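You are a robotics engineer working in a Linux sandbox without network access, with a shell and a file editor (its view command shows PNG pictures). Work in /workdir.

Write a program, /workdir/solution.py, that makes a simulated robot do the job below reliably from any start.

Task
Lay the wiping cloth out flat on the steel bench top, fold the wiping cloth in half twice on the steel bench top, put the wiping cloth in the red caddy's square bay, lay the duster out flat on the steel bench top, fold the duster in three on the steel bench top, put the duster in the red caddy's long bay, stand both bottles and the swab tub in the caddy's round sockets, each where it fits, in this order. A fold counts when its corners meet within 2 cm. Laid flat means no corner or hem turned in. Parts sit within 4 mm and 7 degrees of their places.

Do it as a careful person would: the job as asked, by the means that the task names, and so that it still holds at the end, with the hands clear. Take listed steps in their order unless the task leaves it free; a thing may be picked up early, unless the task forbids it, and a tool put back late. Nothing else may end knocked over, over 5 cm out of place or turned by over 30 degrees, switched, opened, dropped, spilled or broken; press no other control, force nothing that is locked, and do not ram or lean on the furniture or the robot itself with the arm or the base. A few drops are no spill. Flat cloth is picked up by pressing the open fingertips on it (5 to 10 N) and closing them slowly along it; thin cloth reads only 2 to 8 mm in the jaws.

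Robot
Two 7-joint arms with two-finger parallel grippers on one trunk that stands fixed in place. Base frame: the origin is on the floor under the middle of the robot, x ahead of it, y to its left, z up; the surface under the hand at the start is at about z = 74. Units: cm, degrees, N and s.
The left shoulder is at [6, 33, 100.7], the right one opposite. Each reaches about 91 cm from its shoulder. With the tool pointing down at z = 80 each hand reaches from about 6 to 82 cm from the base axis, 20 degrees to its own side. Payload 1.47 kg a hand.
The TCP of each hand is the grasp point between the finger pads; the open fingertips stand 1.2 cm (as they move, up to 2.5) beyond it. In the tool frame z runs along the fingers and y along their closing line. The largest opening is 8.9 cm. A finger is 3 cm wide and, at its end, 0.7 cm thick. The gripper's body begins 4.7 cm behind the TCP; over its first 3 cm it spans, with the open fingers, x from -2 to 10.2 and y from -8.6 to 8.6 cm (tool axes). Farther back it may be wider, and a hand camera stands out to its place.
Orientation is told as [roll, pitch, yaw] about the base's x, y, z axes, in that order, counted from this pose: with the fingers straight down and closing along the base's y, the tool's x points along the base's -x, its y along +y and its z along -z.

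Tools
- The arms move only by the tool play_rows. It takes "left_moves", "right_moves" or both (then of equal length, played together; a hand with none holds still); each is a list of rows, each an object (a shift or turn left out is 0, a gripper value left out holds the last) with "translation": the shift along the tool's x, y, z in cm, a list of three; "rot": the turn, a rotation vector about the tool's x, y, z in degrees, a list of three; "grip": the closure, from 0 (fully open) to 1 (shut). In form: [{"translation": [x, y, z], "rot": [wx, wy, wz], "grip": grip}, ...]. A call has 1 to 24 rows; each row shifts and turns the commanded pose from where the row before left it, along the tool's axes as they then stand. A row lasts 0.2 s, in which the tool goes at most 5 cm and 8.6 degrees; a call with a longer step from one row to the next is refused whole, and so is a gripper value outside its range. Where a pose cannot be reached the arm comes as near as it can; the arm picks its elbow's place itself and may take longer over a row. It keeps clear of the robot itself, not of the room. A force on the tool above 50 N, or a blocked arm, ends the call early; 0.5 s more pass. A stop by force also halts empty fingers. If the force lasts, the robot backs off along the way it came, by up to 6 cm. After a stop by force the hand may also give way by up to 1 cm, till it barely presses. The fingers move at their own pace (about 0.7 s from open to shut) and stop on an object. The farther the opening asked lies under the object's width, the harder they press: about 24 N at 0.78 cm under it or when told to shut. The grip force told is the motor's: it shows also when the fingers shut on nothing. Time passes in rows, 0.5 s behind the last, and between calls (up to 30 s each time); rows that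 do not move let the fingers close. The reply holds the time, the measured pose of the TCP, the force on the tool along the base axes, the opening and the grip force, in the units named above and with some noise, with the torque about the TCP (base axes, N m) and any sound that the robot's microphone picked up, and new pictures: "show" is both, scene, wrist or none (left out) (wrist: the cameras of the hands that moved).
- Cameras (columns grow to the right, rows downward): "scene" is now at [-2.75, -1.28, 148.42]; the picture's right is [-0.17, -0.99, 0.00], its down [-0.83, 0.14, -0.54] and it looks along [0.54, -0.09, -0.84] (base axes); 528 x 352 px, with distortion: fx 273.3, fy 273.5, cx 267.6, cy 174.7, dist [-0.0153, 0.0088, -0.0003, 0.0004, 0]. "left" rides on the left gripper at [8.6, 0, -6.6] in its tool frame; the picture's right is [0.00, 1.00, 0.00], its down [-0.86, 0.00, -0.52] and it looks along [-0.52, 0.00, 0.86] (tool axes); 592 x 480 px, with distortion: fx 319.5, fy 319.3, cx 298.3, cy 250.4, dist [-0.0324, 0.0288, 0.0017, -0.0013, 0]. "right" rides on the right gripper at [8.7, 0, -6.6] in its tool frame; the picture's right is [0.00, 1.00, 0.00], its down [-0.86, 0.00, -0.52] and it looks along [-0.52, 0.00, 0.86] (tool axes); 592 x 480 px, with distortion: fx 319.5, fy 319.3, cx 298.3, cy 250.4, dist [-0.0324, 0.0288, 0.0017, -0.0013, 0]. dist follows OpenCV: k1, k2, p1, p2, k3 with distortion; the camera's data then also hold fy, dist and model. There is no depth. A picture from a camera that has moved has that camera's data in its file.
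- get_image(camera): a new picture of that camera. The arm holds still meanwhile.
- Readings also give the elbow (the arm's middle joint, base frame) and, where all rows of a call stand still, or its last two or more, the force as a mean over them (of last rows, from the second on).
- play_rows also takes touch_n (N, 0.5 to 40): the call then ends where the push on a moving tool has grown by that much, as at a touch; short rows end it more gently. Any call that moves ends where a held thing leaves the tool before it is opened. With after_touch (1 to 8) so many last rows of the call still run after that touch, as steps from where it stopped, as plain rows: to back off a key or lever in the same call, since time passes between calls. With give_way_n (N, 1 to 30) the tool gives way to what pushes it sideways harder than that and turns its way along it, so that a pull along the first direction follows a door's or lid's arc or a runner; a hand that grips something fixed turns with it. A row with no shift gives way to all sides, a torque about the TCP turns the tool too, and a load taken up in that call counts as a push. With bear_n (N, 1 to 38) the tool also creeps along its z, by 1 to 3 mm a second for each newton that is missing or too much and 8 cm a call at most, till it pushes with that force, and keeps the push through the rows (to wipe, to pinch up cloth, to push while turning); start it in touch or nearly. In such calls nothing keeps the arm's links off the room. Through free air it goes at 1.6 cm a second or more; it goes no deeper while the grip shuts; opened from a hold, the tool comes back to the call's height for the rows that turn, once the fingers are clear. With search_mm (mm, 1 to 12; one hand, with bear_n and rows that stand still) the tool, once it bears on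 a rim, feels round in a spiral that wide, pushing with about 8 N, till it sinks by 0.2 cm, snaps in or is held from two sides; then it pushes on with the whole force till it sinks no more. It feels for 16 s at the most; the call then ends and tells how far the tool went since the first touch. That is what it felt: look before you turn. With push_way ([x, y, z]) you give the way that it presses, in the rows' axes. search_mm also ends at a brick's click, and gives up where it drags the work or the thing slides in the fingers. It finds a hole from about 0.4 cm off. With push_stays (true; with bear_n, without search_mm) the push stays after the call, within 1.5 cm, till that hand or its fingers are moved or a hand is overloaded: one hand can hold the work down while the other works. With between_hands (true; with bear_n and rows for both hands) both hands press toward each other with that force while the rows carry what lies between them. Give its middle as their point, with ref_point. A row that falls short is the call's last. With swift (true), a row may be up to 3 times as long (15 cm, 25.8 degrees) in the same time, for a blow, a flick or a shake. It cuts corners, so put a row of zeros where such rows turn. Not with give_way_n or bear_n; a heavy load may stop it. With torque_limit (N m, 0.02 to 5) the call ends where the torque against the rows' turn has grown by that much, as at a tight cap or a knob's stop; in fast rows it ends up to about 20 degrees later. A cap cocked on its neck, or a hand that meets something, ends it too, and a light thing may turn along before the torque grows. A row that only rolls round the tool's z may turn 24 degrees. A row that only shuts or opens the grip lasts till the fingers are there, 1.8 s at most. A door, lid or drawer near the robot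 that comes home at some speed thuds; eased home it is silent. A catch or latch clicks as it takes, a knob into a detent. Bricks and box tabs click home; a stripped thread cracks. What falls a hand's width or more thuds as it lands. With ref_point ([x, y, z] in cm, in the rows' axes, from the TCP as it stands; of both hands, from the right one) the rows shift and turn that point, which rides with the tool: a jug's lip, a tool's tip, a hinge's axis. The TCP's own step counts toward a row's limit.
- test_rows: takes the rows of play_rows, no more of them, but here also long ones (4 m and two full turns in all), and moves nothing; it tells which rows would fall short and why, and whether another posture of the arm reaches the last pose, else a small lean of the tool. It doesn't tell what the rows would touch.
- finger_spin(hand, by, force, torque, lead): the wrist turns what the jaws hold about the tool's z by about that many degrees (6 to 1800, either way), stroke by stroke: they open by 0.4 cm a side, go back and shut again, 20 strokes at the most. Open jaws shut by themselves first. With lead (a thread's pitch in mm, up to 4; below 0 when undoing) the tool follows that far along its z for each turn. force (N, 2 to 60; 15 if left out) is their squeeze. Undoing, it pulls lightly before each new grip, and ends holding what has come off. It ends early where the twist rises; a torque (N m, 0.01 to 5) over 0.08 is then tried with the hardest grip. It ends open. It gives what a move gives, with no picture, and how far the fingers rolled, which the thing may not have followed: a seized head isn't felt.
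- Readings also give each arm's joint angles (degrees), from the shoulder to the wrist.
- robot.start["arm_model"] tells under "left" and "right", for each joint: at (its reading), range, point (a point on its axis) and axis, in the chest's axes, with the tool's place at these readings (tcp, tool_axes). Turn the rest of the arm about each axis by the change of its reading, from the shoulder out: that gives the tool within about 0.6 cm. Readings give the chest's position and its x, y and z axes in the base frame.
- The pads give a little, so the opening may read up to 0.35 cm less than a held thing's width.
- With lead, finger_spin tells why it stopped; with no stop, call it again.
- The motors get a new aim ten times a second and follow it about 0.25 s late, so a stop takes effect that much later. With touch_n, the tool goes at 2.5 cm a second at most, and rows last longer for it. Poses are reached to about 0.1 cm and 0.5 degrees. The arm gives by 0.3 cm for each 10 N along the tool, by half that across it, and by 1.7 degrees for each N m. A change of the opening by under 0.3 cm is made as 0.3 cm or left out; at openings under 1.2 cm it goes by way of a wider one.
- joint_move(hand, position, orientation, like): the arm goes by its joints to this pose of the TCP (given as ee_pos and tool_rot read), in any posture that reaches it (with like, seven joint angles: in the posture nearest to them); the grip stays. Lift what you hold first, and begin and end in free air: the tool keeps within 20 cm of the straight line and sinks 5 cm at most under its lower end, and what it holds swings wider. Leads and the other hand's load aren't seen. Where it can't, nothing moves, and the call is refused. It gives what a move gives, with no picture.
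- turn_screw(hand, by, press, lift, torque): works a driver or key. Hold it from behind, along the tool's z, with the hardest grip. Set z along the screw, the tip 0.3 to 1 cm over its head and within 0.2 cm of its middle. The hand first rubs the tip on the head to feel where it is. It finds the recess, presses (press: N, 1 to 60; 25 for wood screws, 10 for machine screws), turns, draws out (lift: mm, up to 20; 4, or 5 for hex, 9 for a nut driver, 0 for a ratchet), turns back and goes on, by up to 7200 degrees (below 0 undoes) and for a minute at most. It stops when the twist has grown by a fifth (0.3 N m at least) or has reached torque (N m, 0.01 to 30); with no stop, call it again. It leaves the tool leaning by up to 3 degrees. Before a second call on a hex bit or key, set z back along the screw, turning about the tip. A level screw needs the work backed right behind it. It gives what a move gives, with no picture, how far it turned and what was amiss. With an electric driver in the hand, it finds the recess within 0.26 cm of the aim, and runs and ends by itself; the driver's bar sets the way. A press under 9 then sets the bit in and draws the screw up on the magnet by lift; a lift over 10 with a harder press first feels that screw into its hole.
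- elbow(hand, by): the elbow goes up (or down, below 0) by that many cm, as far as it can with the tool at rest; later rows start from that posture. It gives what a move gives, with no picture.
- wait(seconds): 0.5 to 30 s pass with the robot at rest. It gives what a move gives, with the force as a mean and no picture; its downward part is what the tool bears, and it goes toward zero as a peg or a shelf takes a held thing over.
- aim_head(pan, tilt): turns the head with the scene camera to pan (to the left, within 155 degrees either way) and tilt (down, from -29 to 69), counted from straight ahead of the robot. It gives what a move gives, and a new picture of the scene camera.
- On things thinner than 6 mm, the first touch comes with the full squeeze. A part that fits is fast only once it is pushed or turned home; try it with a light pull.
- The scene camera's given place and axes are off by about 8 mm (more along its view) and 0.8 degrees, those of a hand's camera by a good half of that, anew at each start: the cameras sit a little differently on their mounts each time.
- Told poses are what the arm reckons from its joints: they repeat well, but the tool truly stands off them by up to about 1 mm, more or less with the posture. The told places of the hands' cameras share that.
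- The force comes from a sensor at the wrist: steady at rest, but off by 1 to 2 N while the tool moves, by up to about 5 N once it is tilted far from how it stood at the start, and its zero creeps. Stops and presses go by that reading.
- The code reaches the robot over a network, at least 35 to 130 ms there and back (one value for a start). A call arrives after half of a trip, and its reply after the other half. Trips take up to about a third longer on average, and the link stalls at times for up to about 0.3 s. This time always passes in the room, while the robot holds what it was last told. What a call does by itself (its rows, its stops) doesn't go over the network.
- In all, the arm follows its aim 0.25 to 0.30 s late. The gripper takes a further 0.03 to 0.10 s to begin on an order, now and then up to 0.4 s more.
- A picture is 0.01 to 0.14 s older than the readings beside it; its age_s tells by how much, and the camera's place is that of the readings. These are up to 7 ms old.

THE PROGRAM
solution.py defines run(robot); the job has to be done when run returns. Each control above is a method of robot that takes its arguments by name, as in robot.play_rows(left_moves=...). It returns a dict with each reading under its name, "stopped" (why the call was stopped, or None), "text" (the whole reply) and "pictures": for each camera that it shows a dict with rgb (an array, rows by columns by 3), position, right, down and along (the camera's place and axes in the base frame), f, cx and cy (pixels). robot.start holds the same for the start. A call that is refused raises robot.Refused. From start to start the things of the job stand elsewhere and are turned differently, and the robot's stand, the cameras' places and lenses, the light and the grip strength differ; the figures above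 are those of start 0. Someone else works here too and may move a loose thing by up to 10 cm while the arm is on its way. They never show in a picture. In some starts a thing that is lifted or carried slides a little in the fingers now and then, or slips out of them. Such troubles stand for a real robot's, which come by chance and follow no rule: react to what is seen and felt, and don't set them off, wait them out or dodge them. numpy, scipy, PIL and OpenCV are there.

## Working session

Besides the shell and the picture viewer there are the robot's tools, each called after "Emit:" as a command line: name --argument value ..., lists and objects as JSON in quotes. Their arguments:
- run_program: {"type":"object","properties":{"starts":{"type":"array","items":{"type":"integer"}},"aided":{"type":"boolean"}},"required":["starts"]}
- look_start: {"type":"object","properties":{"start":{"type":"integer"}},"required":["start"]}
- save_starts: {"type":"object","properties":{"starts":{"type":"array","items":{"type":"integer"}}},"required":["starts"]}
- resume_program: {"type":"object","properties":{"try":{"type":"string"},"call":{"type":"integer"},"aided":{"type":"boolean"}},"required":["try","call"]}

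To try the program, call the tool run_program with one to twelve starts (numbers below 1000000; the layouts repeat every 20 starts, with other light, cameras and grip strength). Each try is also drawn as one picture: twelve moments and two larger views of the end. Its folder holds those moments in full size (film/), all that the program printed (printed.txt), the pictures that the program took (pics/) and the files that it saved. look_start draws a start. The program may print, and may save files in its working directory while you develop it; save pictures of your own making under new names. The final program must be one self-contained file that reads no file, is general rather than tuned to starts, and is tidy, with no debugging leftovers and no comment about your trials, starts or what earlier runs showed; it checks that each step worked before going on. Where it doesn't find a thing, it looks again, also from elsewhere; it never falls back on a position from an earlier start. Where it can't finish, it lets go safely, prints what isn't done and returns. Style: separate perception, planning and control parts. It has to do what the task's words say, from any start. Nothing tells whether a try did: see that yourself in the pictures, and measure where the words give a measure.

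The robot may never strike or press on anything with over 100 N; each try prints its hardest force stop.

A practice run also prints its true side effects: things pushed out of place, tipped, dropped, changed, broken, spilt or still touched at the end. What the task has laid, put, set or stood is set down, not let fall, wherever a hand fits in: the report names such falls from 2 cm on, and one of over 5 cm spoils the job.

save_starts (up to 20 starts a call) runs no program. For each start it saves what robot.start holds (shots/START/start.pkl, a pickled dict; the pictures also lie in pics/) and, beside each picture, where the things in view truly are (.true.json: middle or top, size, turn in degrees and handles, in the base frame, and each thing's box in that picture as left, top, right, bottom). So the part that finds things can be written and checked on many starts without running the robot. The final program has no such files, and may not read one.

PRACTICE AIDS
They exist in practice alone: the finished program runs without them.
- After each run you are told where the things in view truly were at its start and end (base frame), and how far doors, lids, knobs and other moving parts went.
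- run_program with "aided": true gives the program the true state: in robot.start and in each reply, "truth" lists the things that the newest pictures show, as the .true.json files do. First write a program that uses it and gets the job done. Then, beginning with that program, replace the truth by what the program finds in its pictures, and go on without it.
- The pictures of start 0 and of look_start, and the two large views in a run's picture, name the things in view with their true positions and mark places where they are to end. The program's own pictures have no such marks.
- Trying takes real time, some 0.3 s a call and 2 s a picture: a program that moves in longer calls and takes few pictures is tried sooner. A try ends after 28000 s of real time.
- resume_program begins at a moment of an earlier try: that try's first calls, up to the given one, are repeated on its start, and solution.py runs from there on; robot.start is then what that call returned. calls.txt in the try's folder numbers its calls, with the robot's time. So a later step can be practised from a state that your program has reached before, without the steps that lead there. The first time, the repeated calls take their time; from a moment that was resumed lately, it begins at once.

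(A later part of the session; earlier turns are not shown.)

```bash
cd /workdir; for s in 1 3 6 8 14 16; do echo == $s; cut -c1-240 runs/023_start$s/log.txt | grep -v "^.*pinched" ; done; cat dev/sheet.py dev/draw.py
```

```text
== 1
[0] t=0 r=0 elbow left [8.1, 48.38, 126.09]
[1] t=2 r=1    -> [2.1, 38.81, 129.62]
[1] t=2 r=1    ! left hand out of reach, approached as far as the arm can: row 1
[16] t=19 r=26 elbow left [-8.1, 50.0, 120.6]
[17] t=20 r=27    -> [-9.3, 45.09, 123.21]
[17] t=20 r=27    ! left hand out of reach, approached as far as the arm can: row 1
[23] t=28 r=39 VARIANT E
[26] t=32 r=45 SEE blue area 0.35 open 0.35 top 79.8 [[30.4, 50.2, 74.1], [28.0, 41.1, 74.1], [34.7, 30.1, 74.1], [44.9, 46.2, 74.1]] 
[37] t=49 r=85 SEE yellow area 0.19 open 0.21 top 80.3 [[57.4, 48.3, 74.3], [57.0, 40.3, 74.1], [58.4, 28.7, 74.1], [58.3, 43.8, 77.0]] 
[47] t=67 r=129 SEE yellow area 0.35 open 0.37 top 78.3 [[44.4, 33.9, 74.1], [47.9, 24.6, 74.2], [44.7, 4.9, 74.1], [44.7, 19.9, 78.3]] 
[59] t=91 r=237 taut 27.1 0.15 0.28
[60] t=94 r=246    ! stopped in row 11 (left hand): the held thing left the tool; the commanded pose is now the measured one
[60] t=94 r=246    follow: stopped in row 11 (left hand): the held thing left the tool; goal {'left': (array([54.7, 33. , 97. ]), 245), 'right': (array([63.9,  7.5, 97. ]), 155)} | l tip [39.3 27.5 94.3] yaw 235 F [0.  0.1 0. ] w 0.0 | r ti
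[68] t=110 r=287 SEE yellow area 0.32 open 0.32 top 77.9 [[53.2, 10.0, 74.1], [57.4, -1.4, 74.2], [41.1, 5.1, 74.1], [47.8, 2.4, 74.1]] 
[77] t=125 r=337    ! left hand out of reach, approached as far as the arm can: row 7 (row 7: the arm would meet the other arm; short by 1.1 cm and 0.0 degrees) | right hand out of reach, approached as far as the arm can: row 7 (row 7: the 
[80] t=131 r=362 taut 12.1 0.41 0.28
[86] t=148 r=442 elbow left [-10.58, 32.89, 125.41]
[87] t=149 r=442    -> [-9.19, 35.9, 126.1]
[87] t=149 r=442    ! left hand out of reach, approached as far as the arm can: row 1
[90] t=153 r=447 SEE yellow area 0.42 open 0.45 top 78.1 [[52.0, 13.6, 74.3], [38.8, 4.0, 74.3], [29.8, 19.3, 74.1], [33.5, 24.0, 74.2]] 
[100] t=174 r=504 taut 16.7 0.32 0.2
[106] t=188 r=548 elbow left [13.9, 45.6, 126.5]
[107] t=190 r=549    -> [12.51, 39.31, 129.09]
[107] t=190 r=549    ! left hand out of reach, approached as far as the arm can: row 1
[110] t=195 r=556 SEE yellow area 0.67 open 0.71 top 76.6 [[61.6, 8.6, 74.3], [41.2, 12.0, 74.6], [35.2, 31.6, 74.1], [56.0, 29.4, 74.3]] 
[110] t=195 r=556 elbow left [3.92, 22.51, 128.51]
[111] t=196 r=557    -> [3.8, 28.7, 130.12]
[111] t=196 r=557    ! left hand out of reach, approached as far as the arm can: row 1
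[111] t=196 r=557 elbow right [0.19, -48.2, 125.6]
[112] t=198 r=559    -> [-2.51, -43.2, 127.29]
[112] t=198 r=559    ! right hand out of reach, approached as far as the arm can: row 1
[122] t=217 r=612 taut 16.1 0.32 0.24
[128] t=237 r=668 elbow left [11.2, 18.6, 126.21]
[129] t=238 r=669    -> [11.2, 28.89, 129.69]
[129] t=238 r=669    ! left hand out of reach, approached as far as the arm can: row 1
[132] t=243 r=674 SEE yellow area 0.66 open 0.7 top 76.0 [[56.2, 12.3, 74.1], [40.4, 11.6, 74.4], [34.5, 31.0, 74.4], [55.6, 29.0, 74.3]] 
[132] t=243 r=674 elbow left [6.21, 16.21, 125.2]
[133] t=245 r=675    -> [3.7, 27.6, 129.9]
[133] t=245 r=675    ! left hand out of reach, approached as far as the arm can: row 1
[133] t=245 r=675 elbow right [-0.29, -47.09, 126.21]
[134] t=246 r=676    -> [-2.68, -42.41, 127.61]
[134] t=246 r=676    ! right hand out of reach, approached as far as the arm can: row 1
[145] t=268 r=730 taut 13.6 0.32 0.2
[151] t=283 r=780 elbow left [11.11, 20.41, 127.22]
[152] t=284 r=781    -> [11.1, 28.11, 129.6]
[152] t=284 r=781    ! left hand out of reach, approached as far as the arm can: row 1
[154] t=288 r=786 SEE yellow area 0.66 open 0.7 top 76.5 [[58.7, 14.2, 74.1], [44.4, 8.5, 74.4], [34.0, 26.3, 74.6], [55.9, 28.7, 74.3]] quad sides [27.1 23.5 23.5 19.9] dents [1.2 3.2 2.7 1.6] wav 1.3 skew 3.5
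[154] t=288 r=786 elbow left [7.81, 14.02, 123.5]
[155] t=291 r=787    -> [3.99, 29.61, 130.2]
[155] t=291 r=787    ! left hand out of reach, approached as far as the arm can: row 1
[160] t=300 r=806    ! stopped in row 3 (left hand): the held thing left the tool; the commanded pose is now the measured one
[160] t=300 r=806    follow: stopped in row 3 (left hand): the held thing left the tool;  goal {'left': (array([40. , 24.2, 75.7]), 251), 'right': (array([46.8,  9.4, 75.7]), 178)} | l tip [39.8 24.2 75.5] yaw 251 F [0.3 0.1 0.4] w 0.0 | r 
[164] t=307 r=820 elbow left [-1.22, 22.71, 127.72]
[165] t=308 r=820    -> [-0.5, 27.89, 129.3]
[165] t=308 r=820    ! left hand out of reach, approached as far as the arm can: row 1
[167] t=311 r=823 SEE yellow area 0.63 open 0.66 top 76.5 [[58.8, 14.2, 74.1], [43.8, 8.4, 74.5], [34.1, 24.8, 74.6], [55.9, 28.7, 74.3]] quad sides [24.3 24.3 23.5 19.2] dents [1.1 3.  3.1 1.5] wav 1.4 skew 3.6
[167] t=311 r=823 TROUBLE not flat
== 3
[15] t=17 r=21 elbow left [-7.61, 51.11, 120.01]
[16] t=18 r=22    -> [-9.1, 45.82, 122.9]
[16] t=18 r=22    ! left hand out of reach, approached as far as the arm can: row 1
[22] t=26 r=35 VARIANT H
[25] t=29 r=43 SEE blue area 0.35 open 0.34 top 78.9 [[29.8, 38.1, 74.1], [27.4, 27.8, 74.1], [32.5, 15.9, 74.1], [43.6, 35.8, 74.1]] 
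[36] t=46 r=94 SEE yellow area 0.20 open 0.21 top 79.8 [[54.3, 34.2, 74.5], [55.4, 25.6, 74.1], [55.7, 14.0, 74.1], [56.5, 29.2, 77.5]] 
[47] t=70 r=180 taut 17.9 0.64 0.16
[50] t=79 r=231    ! stopped in row 16 (right hand): the held thing left the tool; the commanded pose is now the measured one
[50] t=79 r=231    follow: stopped in row 16 (right hand): the held thing left the tool goal {'left': (array([29.9,  9.3, 74.8]), 200), 'right': (array([36.1, -7.5, 74.8]), 200)} | l tip [36.4 12.7 79.8] yaw 202 F [-0.2 -0.1 -0.7] w 0.48 | 
[57] t=90 r=270 SEE yellow area 0.27 open 0.29 top 78.4 [[32.9, 16.0, 74.1], [37.3, 12.9, 74.1], [54.1, -0.6, 74.7], [35.8, 12.5, 76.9]] 
[70] t=114 r=368 taut 29.1 0.28 0.56
[79] t=133 r=417 SEE yellow area 0.47 open 0.5 top 76.5 [[33.6, 17.5, 74.1], [49.3, 11.3, 74.1], [37.7, -10.4, 74.1], [41.0, 8.4, 74.3]] 
[92] t=155 r=487 taut 16.7 0.24 0.32
[101] t=179 r=555 SEE yellow area 0.76 open 0.79 top 76.8 [[28.1, 10.6, 74.4], [51.3, 17.9, 74.1], [56.9, -1.2, 74.1], [39.3, -6.8, 74.1]] quad sides [28.  23.3 21.9 23.3] dents [2.4 1.  0.  0. ] wav 0.6 skew 1.9
[112] t=198 r=605 taut 13.6 0.24 0.24
[118] t=212 r=647 elbow left [-6.02, 31.4, 127.9]
[119] t=214 r=648    -> [-0.89, 37.5, 129.31]
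[119] t=214 r=648    ! left hand out of reach, approached as far as the arm can: row 1
[121] t=217 r=651 SEE yellow area 0.82 open 0.85 top 75.8 [[27.8, 11.4, 74.4], [51.3, 15.8, 74.1], [56.7, -6.0, 74.1], [35.5, -4.6, 74.1]] quad sides [21.3 25.4 27.4 27. ] dents [0.4 0.4 1.5 2.3] wav 0.6 skew 3.2
[131] t=234 r=694 taut 12.4 0.24 0.36
[139] t=251 r=736 SEE yellow area 0.80 open 0.83 top 75.8 [[27.8, 10.7, 74.4], [51.3, 14.8, 74.1], [57.0, -7.0, 74.1], [35.3, -5.5, 74.2]] 
[147] t=263 r=761    ! right hand out of reach, approached as far as the arm can: row 2 (row 2: the arm would meet the other arm; short by 1.1 cm and 0.0 degrees) | stopped in row 2 (left hand): the arm was blocked (hand on the other arm); 
[147] t=263 r=761    follow: stopped in row 2 (left hand): the arm was blocked (hand on t goal {'left': (array([30.6,  6.2, 89.3]), 193), 'right': (array([34.5, -2.8, 89.3]), 191)} | l tip [30.7  6.2 76.3] yaw 193 F [ 0.3  0.8 -0.9] w 0.24 
[150] t=270 r=778 taut 12.2 0.24 0.24
[158] t=287 r=816 SEE yellow area 0.80 open 0.83 top 76.1 [[28.4, 10.7, 74.6], [51.3, 15.3, 74.1], [56.9, -5.8, 74.1], [35.0, -5.4, 74.3]] quad sides [20.7 25.5 26.5 26.5] dents [0.2 0.  1.3 2.3] wav 0.7 skew 2.8
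[169] t=308 r=865 taut 12.5 0.24 1.04
[177] t=330 r=914 SEE yellow area 0.77 open 0.79 top 76.5 [[28.6, 10.1, 74.2], [49.7, 16.0, 74.1], [56.9, -4.9, 74.1], [34.2, -5.0, 74.3]] 
[177] t=330 r=914 TROUBLE not flat
== 6
[15] t=17 r=25 elbow left [-7.8, 50.61, 120.29]
[16] t=18 r=26    -> [-9.22, 45.4, 123.11]
[16] t=18 r=26    ! left hand out of reach, approached as far as the arm can: row 1
[22] t=26 r=38 VARIANT C
[23] t=26 r=39 elbow right [-10.51, -37.7, 125.0]
[24] t=28 r=40    -> [-8.4, -29.39, 126.48]
[24] t=28 r=40    ! right hand out of reach, approached as far as the arm can: row 1
[26] t=31 r=44 SEE blue area 0.34 open 0.34 top 79.6 [[35.0, 26.6, 74.1], [35.2, 17.2, 74.1], [42.5, 8.4, 74.1], [50.5, 24.4, 74.1]] 
[37] t=49 r=87 SEE yellow area 0.19 open 0.21 top 80.1 [[65.5, 25.9, 74.5], [61.7, 17.6, 74.1], [58.6, 7.8, 74.1], [61.7, 20.0, 79.5]] 
[49] t=78 r=193 taut 33.1 0.11 0.33
[58] t=102 r=260 SEE yellow area 0.38 open 0.41 top 77.1 [[53.1, 20.8, 74.9], [41.7, 0.0, 74.1], [59.4, -11.7, 74.1], [44.4, -2.3, 74.3]] 
[70] t=122 r=314 taut 20.6 0.22 0.3
[76] t=136 r=354 elbow left [-4.0, 28.49, 128.4]
[77] t=137 r=355    -> [-0.19, 33.22, 129.8]
[77] t=137 r=355    ! left hand out of reach, approached as far as the arm can: row 1
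[80] t=141 r=360 SEE yellow area 0.39 open 0.44 top 76.0 [[31.6, 10.4, 75.8], [38.1, -10.5, 74.1], [62.4, -6.5, 74.3], [41.1, -11.1, 75.0]] 
[92] t=160 r=414 taut 20.1 0.22 0.22
[98] t=176 r=464 elbow right [13.4, -42.8, 127.8]
[99] t=177 r=465    -> [7.59, -35.7, 130.31]
[99] t=177 r=465    ! right hand out of reach, approached as far as the arm can: row 1
[102] t=181 r=469 SEE yellow area 0.77 open 0.81 top 77.3 [[32.2, 10.5, 75.6], [38.1, -11.7, 74.1], [62.6, -5.9, 74.1], [50.8, 17.9, 74.1]] quad sides [20.9 27.8 27.7 21.4] dents [0.  2.4 1.4 0.8] wav 0.5 skew 2.3
[102] t=181 r=469 elbow right [-2.01, -48.49, 124.8]
[103] t=182 r=471    -> [-5.19, -39.79, 127.41]
[103] t=182 r=471    ! right hand out of reach, approached as far as the arm can: row 1
[113] t=199 r=510 taut 23.1 0.22 0.22
[122] t=223 r=564 SEE yellow area 0.89 open 0.93 top 75.4 [[30.5, 11.0, 74.2], [39.9, -12.7, 74.1], [62.9, -3.8, 74.6], [54.3, 18.3, 74.1]] quad sides [26.2 26.  26.3 25.9] dents [0.  1.4 1.3 1.3] wav 0.4 skew 0.2
[122] t=223 r=564 elbow right [0.8, -53.09, 121.99]
[123] t=224 r=565    -> [-5.71, -37.92, 127.6]
[123] t=224 r=565    ! right hand out of reach, approached as far as the arm can: row 1
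[134] t=242 r=602 taut 21.7 0.18 0.22
[143] t=265 r=652 SEE yellow area 0.92 open 0.96 top 75.5 [[29.9, 10.4, 75.1], [38.1, -12.5, 74.1], [61.9, -5.1, 74.5], [53.2, 18.7, 74.1]] quad sides [26.  26.5 27.1 26.4] dents [0.5 1.9 0.9 1. ] wav 0.6 skew 0.4
[143] t=265 r=652 elbow right [-0.3, -51.38, 123.19]
[144] t=267 r=653    -> [-4.3, -42.6, 126.89]
[144] t=267 r=653    ! right hand out of reach, approached as far as the arm can: row 1
[154] t=283 r=685 taut 22.0 0.22 0.18
[163] t=302 r=722 SEE yellow area 0.90 open 0.94 top 75.6 [[31.1, 11.3, 75.0], [40.1, -11.8, 74.1], [63.1, -3.7, 74.5], [54.7, 18.0, 74.1]] quad sides [26.8 26.  26.  26.6] dents [0.6 1.6 1.1 1.9] wav 0.5 skew 0.2
[163] t=302 r=722 elbow right [-5.42, -18.61, 124.19]
[164] t=304 r=724    -> [-6.49, -31.22, 127.59]
[164] t=304 r=724    ! right hand out of reach, approached as far as the arm can: row 1
[174] t=321 r=756 taut 22.0 0.18 0.22
[180] t=340 r=799 elbow left [-4.11, 29.19, 128.42]
[181] t=342 r=800    -> [1.6, 36.09, 130.0]
[181] t=342 r=800    ! left hand out of reach, approached as far as the arm can: row 1
[184] t=346 r=805 SEE yellow area 0.92 open 0.96 top 75.6 [[29.9, 10.3, 75.6], [38.4, -12.4, 74.1], [61.9, -5.5, 74.6], [53.0, 18.1, 74.1]] quad sides [26.  26.5 27.1 26.6] dents [0.7 1.8 0.8 1.6] wav 0.6 skew 0.2
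[193] t=368 r=856 NOTE top [[31.4, 11.0, 75.4], [40.2, -12.4, 74.1], [49.4, -10.1, 74.7], [38.7, 12.4, 75.4]] 0.38 0.22 0.22
[195] t=372 r=866 NOTE down [[30.8, 11.1, 74.1], [39.2, -13.4, 74.1], [46.8, -11.7, 75.0], [38.5, 11.5, 74.4]] 0.35 0.22 0.22
[201] t=379 r=876 SEE yellow area 0.35 open 0.36 top 76.7 [[30.9, 11.1, 74.6], [39.2, -13.4, 74.1], [47.3, -10.8, 75.0], [39.8, 11.3, 74.1]] quad sides [29.2  9.1 25.8 10.6] dents [0.8 0.2 0.  0.4] wav 1.1 skew 1.4
[201] t=379 r=876 STOW mid 28.96112823486328 10.398985862731934
[211] t=397 r=913 NOTE lifted [[34.9, 2.9, 80.3], [39.8, -6.6, 82.9], [46.6, -8.1, 85.3], [41.6, 5.7, 83.6]] 0.18 8.88 0.89
[220] t=419 r=966 STOWED [[49.1, -46.7, 74.5], [39.4, -47.6, 74.5], [32.8, -51.5, 74.6], [55.7, -52.1, 74.5]] 0.29 78.1
[220] t=419 r=966 DONE
== 8
[15] t=17 r=28 elbow left [-7.31, 51.79, 119.5]
[16] t=18 r=29    -> [-9.2, 45.2, 123.2]
[16] t=18 r=29    ! left hand out of reach, approached as far as the arm can: row 1
[22] t=26 r=42 VARIANT E
[25] t=30 r=47 SEE blue area 0.32 open 0.31 top 79.7 [[30.5, 35.7, 74.1], [30.3, 26.2, 74.1], [34.8, 16.7, 74.1], [42.2, 31.1, 74.1]] 
[36] t=48 r=93 SEE yellow area 0.20 open 0.22 top 80.2 [[55.7, 33.5, 74.4], [53.5, 24.9, 74.2], [55.0, 13.9, 74.1], [54.6, 27.2, 78.1]] 
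[45] t=65 r=171    follow: a hand fell short goal {'left': (array([42.5,  9.1, 94. ]), 193), 'right': (array([45.5,  0.6, 94. ]), 153)} | l tip [41.7  8.1 93. ] yaw 192 F [ 0.  -0.4 -0.2] w 0.28 | r tip [44.7  0.8 94.7] yaw 152 F [-0.3 -0.1
[48] t=74 r=221 taut 20.4 0.28 0.32
[54] t=95 r=314 elbow left [-6.1, 31.09, 127.81]
[55] t=96 r=315    -> [-0.5, 37.59, 129.4]
[55] t=96 r=315    ! left hand out of reach, approached as far as the arm can: row 1
[55] t=96 r=315 elbow right [14.13, -43.19, 127.49]
[56] t=98 r=316    -> [8.51, -37.7, 130.0]
[56] t=98 r=316    ! right hand out of reach, approached as far as the arm can: row 1
[59] t=101 r=320 SEE yellow area 0.42 open 0.45 top 77.5 [[29.0, 12.8, 74.3], [45.6, 10.0, 74.1], [41.1, -12.5, 75.0], [28.0, -3.4, 74.1]] quad sides [19.1 13.9 22.2 17. ] dents [0.  0.9 0.  1.3] wav 1.2 skew 0.1
[59] t=101 r=320 elbow right [0.81, -51.31, 123.6]
[60] t=102 r=321    -> [-4.11, -41.7, 127.29]
[60] t=102 r=321    ! right hand out of reach, approached as far as the arm can: row 1
[71] t=122 r=382 taut 18.0 0.24 0.4
[80] t=146 r=453 SEE yellow area 0.79 open 0.84 top 76.2 [[31.0, 12.4, 74.1], [52.6, 20.2, 74.1], [61.2, -1.1, 74.7], [43.3, -10.5, 74.1]] quad sides [27.4 21.9 23.6 25.7] dents [0.7 0.7 0.3 1.7] wav 0.7 skew 1.4
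[80] t=146 r=453 elbow right [0.39, -51.1, 123.71]
[81] t=148 r=454    -> [-4.31, -41.5, 127.31]
[81] t=148 r=454    ! right hand out of reach, approached as far as the arm can: row 1
[91] t=166 r=497 taut 19.6 0.24 0.24
[100] t=190 r=557 SEE yellow area 0.89 open 0.94 top 75.2 [[24.8, 13.1, 74.1], [48.3, 20.6, 74.1], [57.3, -1.9, 74.9], [33.7, -11.3, 74.1]] quad sides [26.3 25.4 26.  26.4] dents [0.7 0.6 0.3 1.3] wav 0.3 skew 0.1
[100] t=190 r=557 elbow right [1.1, -52.0, 123.1]
[101] t=192 r=558    -> [-4.9, -39.58, 127.6]
[101] t=192 r=558    ! right hand out of reach, approached as far as the arm can: row 1
[111] t=209 r=606 taut 18.4 0.2 0.24
[120] t=233 r=659 SEE yellow area 0.88 open 0.93 top 75.2 [[25.2, 12.0, 74.1], [48.5, 20.1, 74.1], [57.7, -2.7, 74.7], [33.9, -11.3, 74.1]] quad sides [26.1 25.6 26.5 25.5] dents [0.3 1.2 0.4 1.4] wav 0.5 skew 0.7
[120] t=233 r=659 elbow right [1.29, -52.19, 123.0]
[121] t=235 r=660    -> [-4.89, -39.41, 127.59]
[121] t=235 r=660    ! right hand out of reach, approached as far as the arm can: row 1
[131] t=253 r=700 taut 18.5 0.2 0.24
[137] t=273 r=746 elbow left [-7.11, 29.4, 127.19]
[138] t=274 r=747    -> [-3.89, 33.5, 128.79]
[138] t=274 r=747    ! left hand out of reach, approached as far as the arm can: row 1
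[141] t=278 r=752 SEE yellow area 0.82 open 0.86 top 76.0 [[32.8, 12.6, 74.1], [49.6, 18.5, 74.1], [57.7, -4.8, 74.6], [33.7, -11.3, 74.1]] quad sides [26.1 26.5 26.9 21.6] dents [0.4 2.4 0.7 1.3] wav 1.0 skew 3.2
[141] t=278 r=752 elbow right [2.31, -52.99, 122.41]
[142] t=280 r=753    -> [-3.7, -42.59, 127.19]
[142] t=280 r=753    ! right hand out of reach, approached as far as the arm can: row 1
[152] t=298 r=791 taut 20.3 0.24 0.16
[161] t=322 r=840 SEE yellow area 0.83 open 0.88 top 75.8 [[29.6, 16.8, 74.1], [49.8, 15.7, 74.6], [60.1, -1.2, 74.4], [37.2, -7.1, 74.2]] quad sides [27.3 25.5 24.9 25. ] dents [0.7 1.7 0.8 3.7] wav 1.6 skew 1.2
[161] t=322 r=840 elbow right [2.0, -52.81, 122.49]
[162] t=324 r=841    -> [-3.91, -42.11, 127.3]
[162] t=324 r=841    ! right hand out of reach, approached as far as the arm can: row 1
[172] t=341 r=876 taut 18.6 0.2 0.28
[178] t=357 r=911 elbow left [-5.9, 30.91, 127.91]
[179] t=358 r=912    -> [-0.6, 37.2, 129.38]
[179] t=358 r=912    ! left hand out of reach, approached as far as the arm can: row 1
[182] t=363 r=916 SEE yellow area 0.88 open 0.93 top 75.4 [[25.6, 12.8, 74.1], [49.7, 17.1, 74.1], [56.9, -6.0, 74.6], [32.9, -11.3, 74.4]] quad sides [26.1 25.3 26.4 26.3] dents [0.4 1.3 0.6 1.8] wav 0.6 skew 1.4
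[182] t=363 r=916 TROUBLE not flat
== 14
[15] t=17 r=23 elbow left [-7.4, 51.81, 119.5]
[16] t=18 r=24    -> [-9.31, 45.1, 123.2]
[16] t=18 r=24    ! left hand out of reach, approached as far as the arm can: row 1
[22] t=26 r=33 VARIANT H
[25] t=29 r=38 SEE blue area 0.35 open 0.36 top 79.2 [[32.1, 38.0, 74.1], [29.4, 28.9, 74.1], [36.0, 18.1, 74.2], [43.8, 33.3, 74.1]] 
[36] t=47 r=93 SEE yellow area 0.20 open 0.22 top 79.1 [[59.7, 39.9, 74.3], [58.7, 31.6, 74.2], [57.3, 18.5, 74.1], [59.7, 33.1, 77.6]] 
[48] t=74 r=209 taut 18.3 0.59 0.41
[54] t=95 r=313 elbow left [-8.49, 27.29, 126.09]
[55] t=96 r=314    -> [-4.6, 32.79, 128.49]
[55] t=96 r=314    ! left hand out of reach, approached as far as the arm can: row 1
[55] t=96 r=314 elbow right [12.8, -42.21, 128.2]
[56] t=97 r=316    -> [9.2, -38.51, 129.79]
[56] t=97 r=316    ! right hand out of reach, approached as far as the arm can: row 1
[59] t=101 r=322 elbow right [0.09, -50.51, 123.99]
[60] t=102 r=324    -> [-5.02, -39.2, 127.69]
[60] t=102 r=324    ! right hand out of reach, approached as far as the arm can: row 1
[62] t=104 r=327 SEE yellow area 0.25 open 0.28 top 78.1 [[25.4, 8.1, 75.0], [33.6, 9.7, 74.1], [33.9, -10.9, 74.1], [42.4, 2.6, 74.1]] 
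[74] t=125 r=417 taut 16.9 0.22 0.3
[83] t=144 r=478 SEE yellow area 0.36 open 0.4 top 77.3 [[23.0, 0.7, 75.5], [37.1, 10.2, 74.1], [35.4, -10.8, 74.1], [39.5, 9.8, 74.2]] 
[83] t=144 r=478 elbow right [0.79, -51.39, 123.51]
[84] t=146 r=479    -> [-3.69, -42.89, 126.99]
[84] t=146 r=479    ! right hand out of reach, approached as far as the arm can: row 1
[97] t=174 r=570 taut 26.1 0.22 0.18
[106] t=199 r=649 SEE yellow area 0.42 open 0.48 top 76.6 [[28.1, 18.7, 74.8], [50.2, 7.2, 74.1], [38.2, -12.3, 74.1], [52.3, 9.0, 74.4]] 
[106] t=199 r=649 elbow left [5.41, 18.6, 126.7]
[107] t=201 r=651    -> [7.2, 29.5, 130.21]
[107] t=201 r=651    ! left hand out of reach, approached as far as the arm can: row 1
[107] t=201 r=651 elbow right [-0.32, -49.61, 124.6]
[108] t=202 r=652    -> [-3.79, -42.41, 127.19]
[108] t=202 r=652    ! right hand out of reach, approached as far as the arm can: row 1
[120] t=225 r=722 taut 18.7 0.37 0.18
[129] t=249 r=803 SEE yellow area 0.41 open 0.46 top 76.9 [[31.4, 8.1, 75.6], [51.3, 18.8, 74.1], [61.3, -1.7, 74.1], [50.8, 22.1, 74.7]] 
[129] t=249 r=803 elbow right [-0.29, -49.58, 124.62]
[130] t=250 r=805    -> [-3.79, -42.22, 127.2]
[130] t=250 r=805    ! right hand out of reach, approached as far as the arm can: row 1
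[143] t=275 r=877 taut 16.6 0.3 0.3
[152] t=299 r=936 SEE yellow area 0.42 open 0.47 top 76.5 [[29.8, 13.4, 75.6], [52.0, 16.8, 74.1], [60.0, -2.9, 74.1], [51.0, 21.1, 74.6]] 
[152] t=299 r=937 elbow right [-0.81, -49.19, 124.81]
[153] t=301 r=937    -> [-4.53, -40.9, 127.4]
[153] t=301 r=937    ! right hand out of reach, approached as far as the arm can: row 1
[163] t=318 r=982 taut 15.2 0.33 0.33
[172] t=341 r=1041 SEE yellow area 0.42 open 0.46 top 77.3 [[29.6, 15.5, 75.0], [50.8, 16.5, 74.1], [59.6, -1.9, 74.1], [49.4, 19.9, 74.6]] 
[172] t=341 r=1041 elbow right [-0.6, -49.29, 124.71]
[173] t=342 r=1042    -> [-4.42, -40.81, 127.5]
[173] t=342 r=1042    ! right hand out of reach, approached as far as the arm can: row 1
[184] t=361 r=1090 taut 15.4 0.41 0.81
[185] t=364 r=1101 WATCHDOG
== 16
[0] t=0 r=0 elbow left [16.11, 50.41, 122.6]
[1] t=1 r=1    -> [12.72, 37.79, 129.3]
[1] t=1 r=1    ! left hand out of reach, approached as far as the arm can: row 1
[16] t=18 r=25 elbow left [-7.29, 51.71, 119.69]
[17] t=19 r=26    -> [-9.19, 45.22, 123.21]
[17] t=19 r=26    ! left hand out of reach, approached as far as the arm can: row 1
[23] t=27 r=38 VARIANT C
[24] t=27 r=40 elbow right [-10.7, -24.39, 123.81]
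[25] t=28 r=41    -> [-11.1, -26.69, 124.3]
[25] t=28 r=41    ! right hand out of reach, approached as far as the arm can: row 1
[27] t=31 r=48 SEE blue area 0.37 open 0.37 top 79.5 [[36.9, 43.0, 74.1], [36.4, 33.5, 74.1], [43.3, 21.7, 74.1], [54.2, 36.7, 74.1]] 
[38] t=50 r=97 SEE yellow area 0.19 open 0.21 top 79.6 [[65.4, 44.9, 74.4], [63.6, 36.3, 74.1], [63.2, 25.4, 74.1], [65.6, 38.8, 78.4]] 
[48] t=68 r=141 SEE yellow area 0.36 open 0.38 top 78.4 [[48.4, 33.9, 74.1], [52.4, 23.6, 74.2], [45.9, 5.5, 74.1], [48.5, 18.6, 78.4]] 
[60] t=90 r=228 taut 28.4 0.27 0.27
[69] t=109 r=306 SEE yellow area 0.47 open 0.48 top 77.4 [[33.8, 23.8, 75.9], [56.6, 15.8, 74.6], [43.8, 2.9, 74.1], [44.1, 7.9, 76.4]] 
[79] t=129 r=370 taut 20.6 0.27 0.24
[88] t=154 r=434 SEE yellow area 0.81 open 0.85 top 76.5 [[52.7, 31.1, 75.3], [62.7, 8.9, 74.9], [39.9, -1.6, 74.1], [33.8, 23.9, 74.1]] quad sides [23.7 27.2 27.5 21.3] dents [0.  1.2 1.1 2. ] wav 1.3 skew 2.1
[88] t=154 r=434 elbow right [-1.79, -44.9, 126.92]
[89] t=156 r=435    -> [-2.7, -43.11, 127.29]
[89] t=156 r=435    ! right hand out of reach, approached as far as the arm can: row 1
[99] t=171 r=472 taut 22.0 0.24 0.24
[108] t=194 r=528 SEE yellow area 0.91 open 0.95 top 75.7 [[53.8, 32.0, 74.3], [61.2, 7.9, 75.3], [38.5, -0.7, 74.1], [31.8, 21.4, 74.1]] quad sides [25.9 26.8 27.3 26. ] dents [1.9 1.4 1.5 0.5] wav 0.4 skew 1.4
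[118] t=211 r=574 taut 22.3 0.24 0.27
[127] t=234 r=633 SEE yellow area 0.93 open 0.97 top 75.6 [[54.7, 31.0, 74.6], [62.7, 8.5, 75.6], [40.6, -1.8, 74.1], [31.7, 21.9, 74.1]] quad sides [27.1 27.  26.5 26.3] dents [1.1 1.1 1.9 1.1] wav 0.3 skew 0.2
[127] t=234 r=633 elbow right [-0.91, -46.39, 126.39]
[128] t=236 r=634    -> [-3.4, -41.0, 127.78]
[128] t=236 r=634    ! right hand out of reach, approached as far as the arm can: row 1
[138] t=251 r=669 taut 22.1 0.27 0.19
[147] t=274 r=724 SEE yellow area 0.92 open 0.95 top 75.8 [[53.6, 31.2, 74.6], [60.6, 7.8, 75.7], [38.6, -1.2, 74.1], [32.1, 21.6, 74.1]] quad sides [26.  26.8 27.3 26.4] dents [1.9 1.5 1.8 1.2] wav 0.5 skew 1.6
[157] t=292 r=762 taut 21.8 0.19 0.27
[166] t=311 r=804 SEE yellow area 0.92 open 0.96 top 75.7 [[54.4, 31.1, 74.1], [62.6, 8.5, 75.7], [40.5, -1.5, 74.1], [33.8, 21.7, 74.1]] quad sides [27.3 26.9 26.2 26.3] dents [2.1 1.2 1.8 1.1] wav 0.3 skew 0.0
[175] t=333 r=848 NOTE top [[41.5, 26.2, 76.9], [51.9, 4.1, 78.1], [43.1, -1.0, 74.1], [36.0, 22.2, 74.1]] 0.37 1.0 0.24
[177] t=336 r=860 NOTE down [[38.8, 25.8, 74.8], [47.9, 3.4, 76.1], [42.5, -1.0, 74.1], [35.9, 22.1, 74.1]] 0.31 1.0 0.24
[183] t=344 r=873 SEE yellow area 0.34 open 0.35 top 76.9 [[39.2, 25.8, 75.0], [48.0, 3.4, 75.8], [42.2, -1.0, 74.1], [36.0, 22.1, 74.1]] quad sides [27.6  9.2 26.9  9.5] dents [0.2 0.  0.  0.2] wav 0.5 skew 0.8
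[183] t=344 r=873 STOW lip 28.297618865966797 9.54248046875
[193] t=368 r=933 NOTE lifted [[47.3, 20.5, 82.4], [43.2, 16.9, 105.9], [37.6, 10.3, 103.3], [45.9, 14.2, 81.1]] 0.1 8.83 0.27
[201] t=387 r=978 STOWED [[58.1, -40.4, 77.3], [34.9, -37.7, 76.4], [34.8, -31.2, 74.5], [52.9, -39.0, 74.8]] 0.35 77.7
[201] t=387 r=978 DONE
import sys,glob,cv2,numpy as np,re
# sheet.py run [first] [count] [size] [starts]
r=sys.argv[1]; first=int(sys.argv[2]) if len(sys.argv)>2 else 0; n=int(sys.argv[3]) if len(sys.argv)>3 else 8; w=int(sys.argv[4]) if len(sys.argv)>4 else 220
ds=sorted(glob.glob(f'/workdir/runs/{r}_start*'),key=lambda d:int(d.split('start')[-1]))
if len(sys.argv)>5: ds=[d for d in ds if d.split('start')[-1] in sys.argv[5].split(',')]
rows=[]
for d in ds:
    fs=sorted(glob.glob(d+'/dbg/*.png'))[first:][:n]
    ims=[cv2.resize(cv2.imread(f),(w,w),interpolation=cv2.INTER_AREA) for f in fs]
    rows.append(np.hstack(ims+[np.zeros((w,w,3),np.uint8)]*(n-len(ims))))
if n<=4 and len(rows)>4:
    k=8//n if n>1 else 6
    while len(rows)%k: rows.append(rows[0]*0)
    rows=[np.hstack(rows[i:i+k]) for i in range(0,len(rows),k)]
cv2.imwrite('/workdir/pics/m.png',np.vstack(rows))
def draw_patch(p, truth=None, half=25, marks=(), text=""):
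    g = Grid(p.middle - half, p.middle + half, half / 200)
    im = np.clip(p.view.from_above([p.view.rgb], g, TABLE + .2)[0][::-1, ::-1, ::-1] * 1.35, 0, 255).astype(np.uint8).copy()
    px = lambda q: tuple(int(v) for v in (len(im) - 1 - (np.array(q[:2]) - g.low) / g.cell)[::-1])
    for t in find_tips(p):
        cv2.line(im, px(t.place), px(t.place - 1.5 * t.inward), (0, 0, 255), 1)
        cv2.putText(im, f"{t.quality*100:.0f}", px(t.place - 2.5 * t.inward + [-.5, 1]), 0, .55, (0, 0, 200), 2)
    for i, c in enumerate(truth or []):
        cv2.circle(im, px(c), 4, (0, 255, 0) if c[2] < 74.7 else (255, 0, 255), 1)
    for m in marks: cv2.drawMarker(im, px(m), (255, 255, 255), cv2.MARKER_CROSS, 12, 2)
    cv2.putText(im, text, (3, 16), 0, .55, (0, 0, 0), 2)
    return im
```

```bash
cd /workdir; python3 dev/sheet.py 023 1 8 240 0,2,4,7,13,15; cp pics/m.png pics/m_blue.png; python3 dev/sheet.py 023 1 8 240 1,3,6,8,14,16; cp pics/m.png pics/m_yel.png
```

```text
(no output)
```

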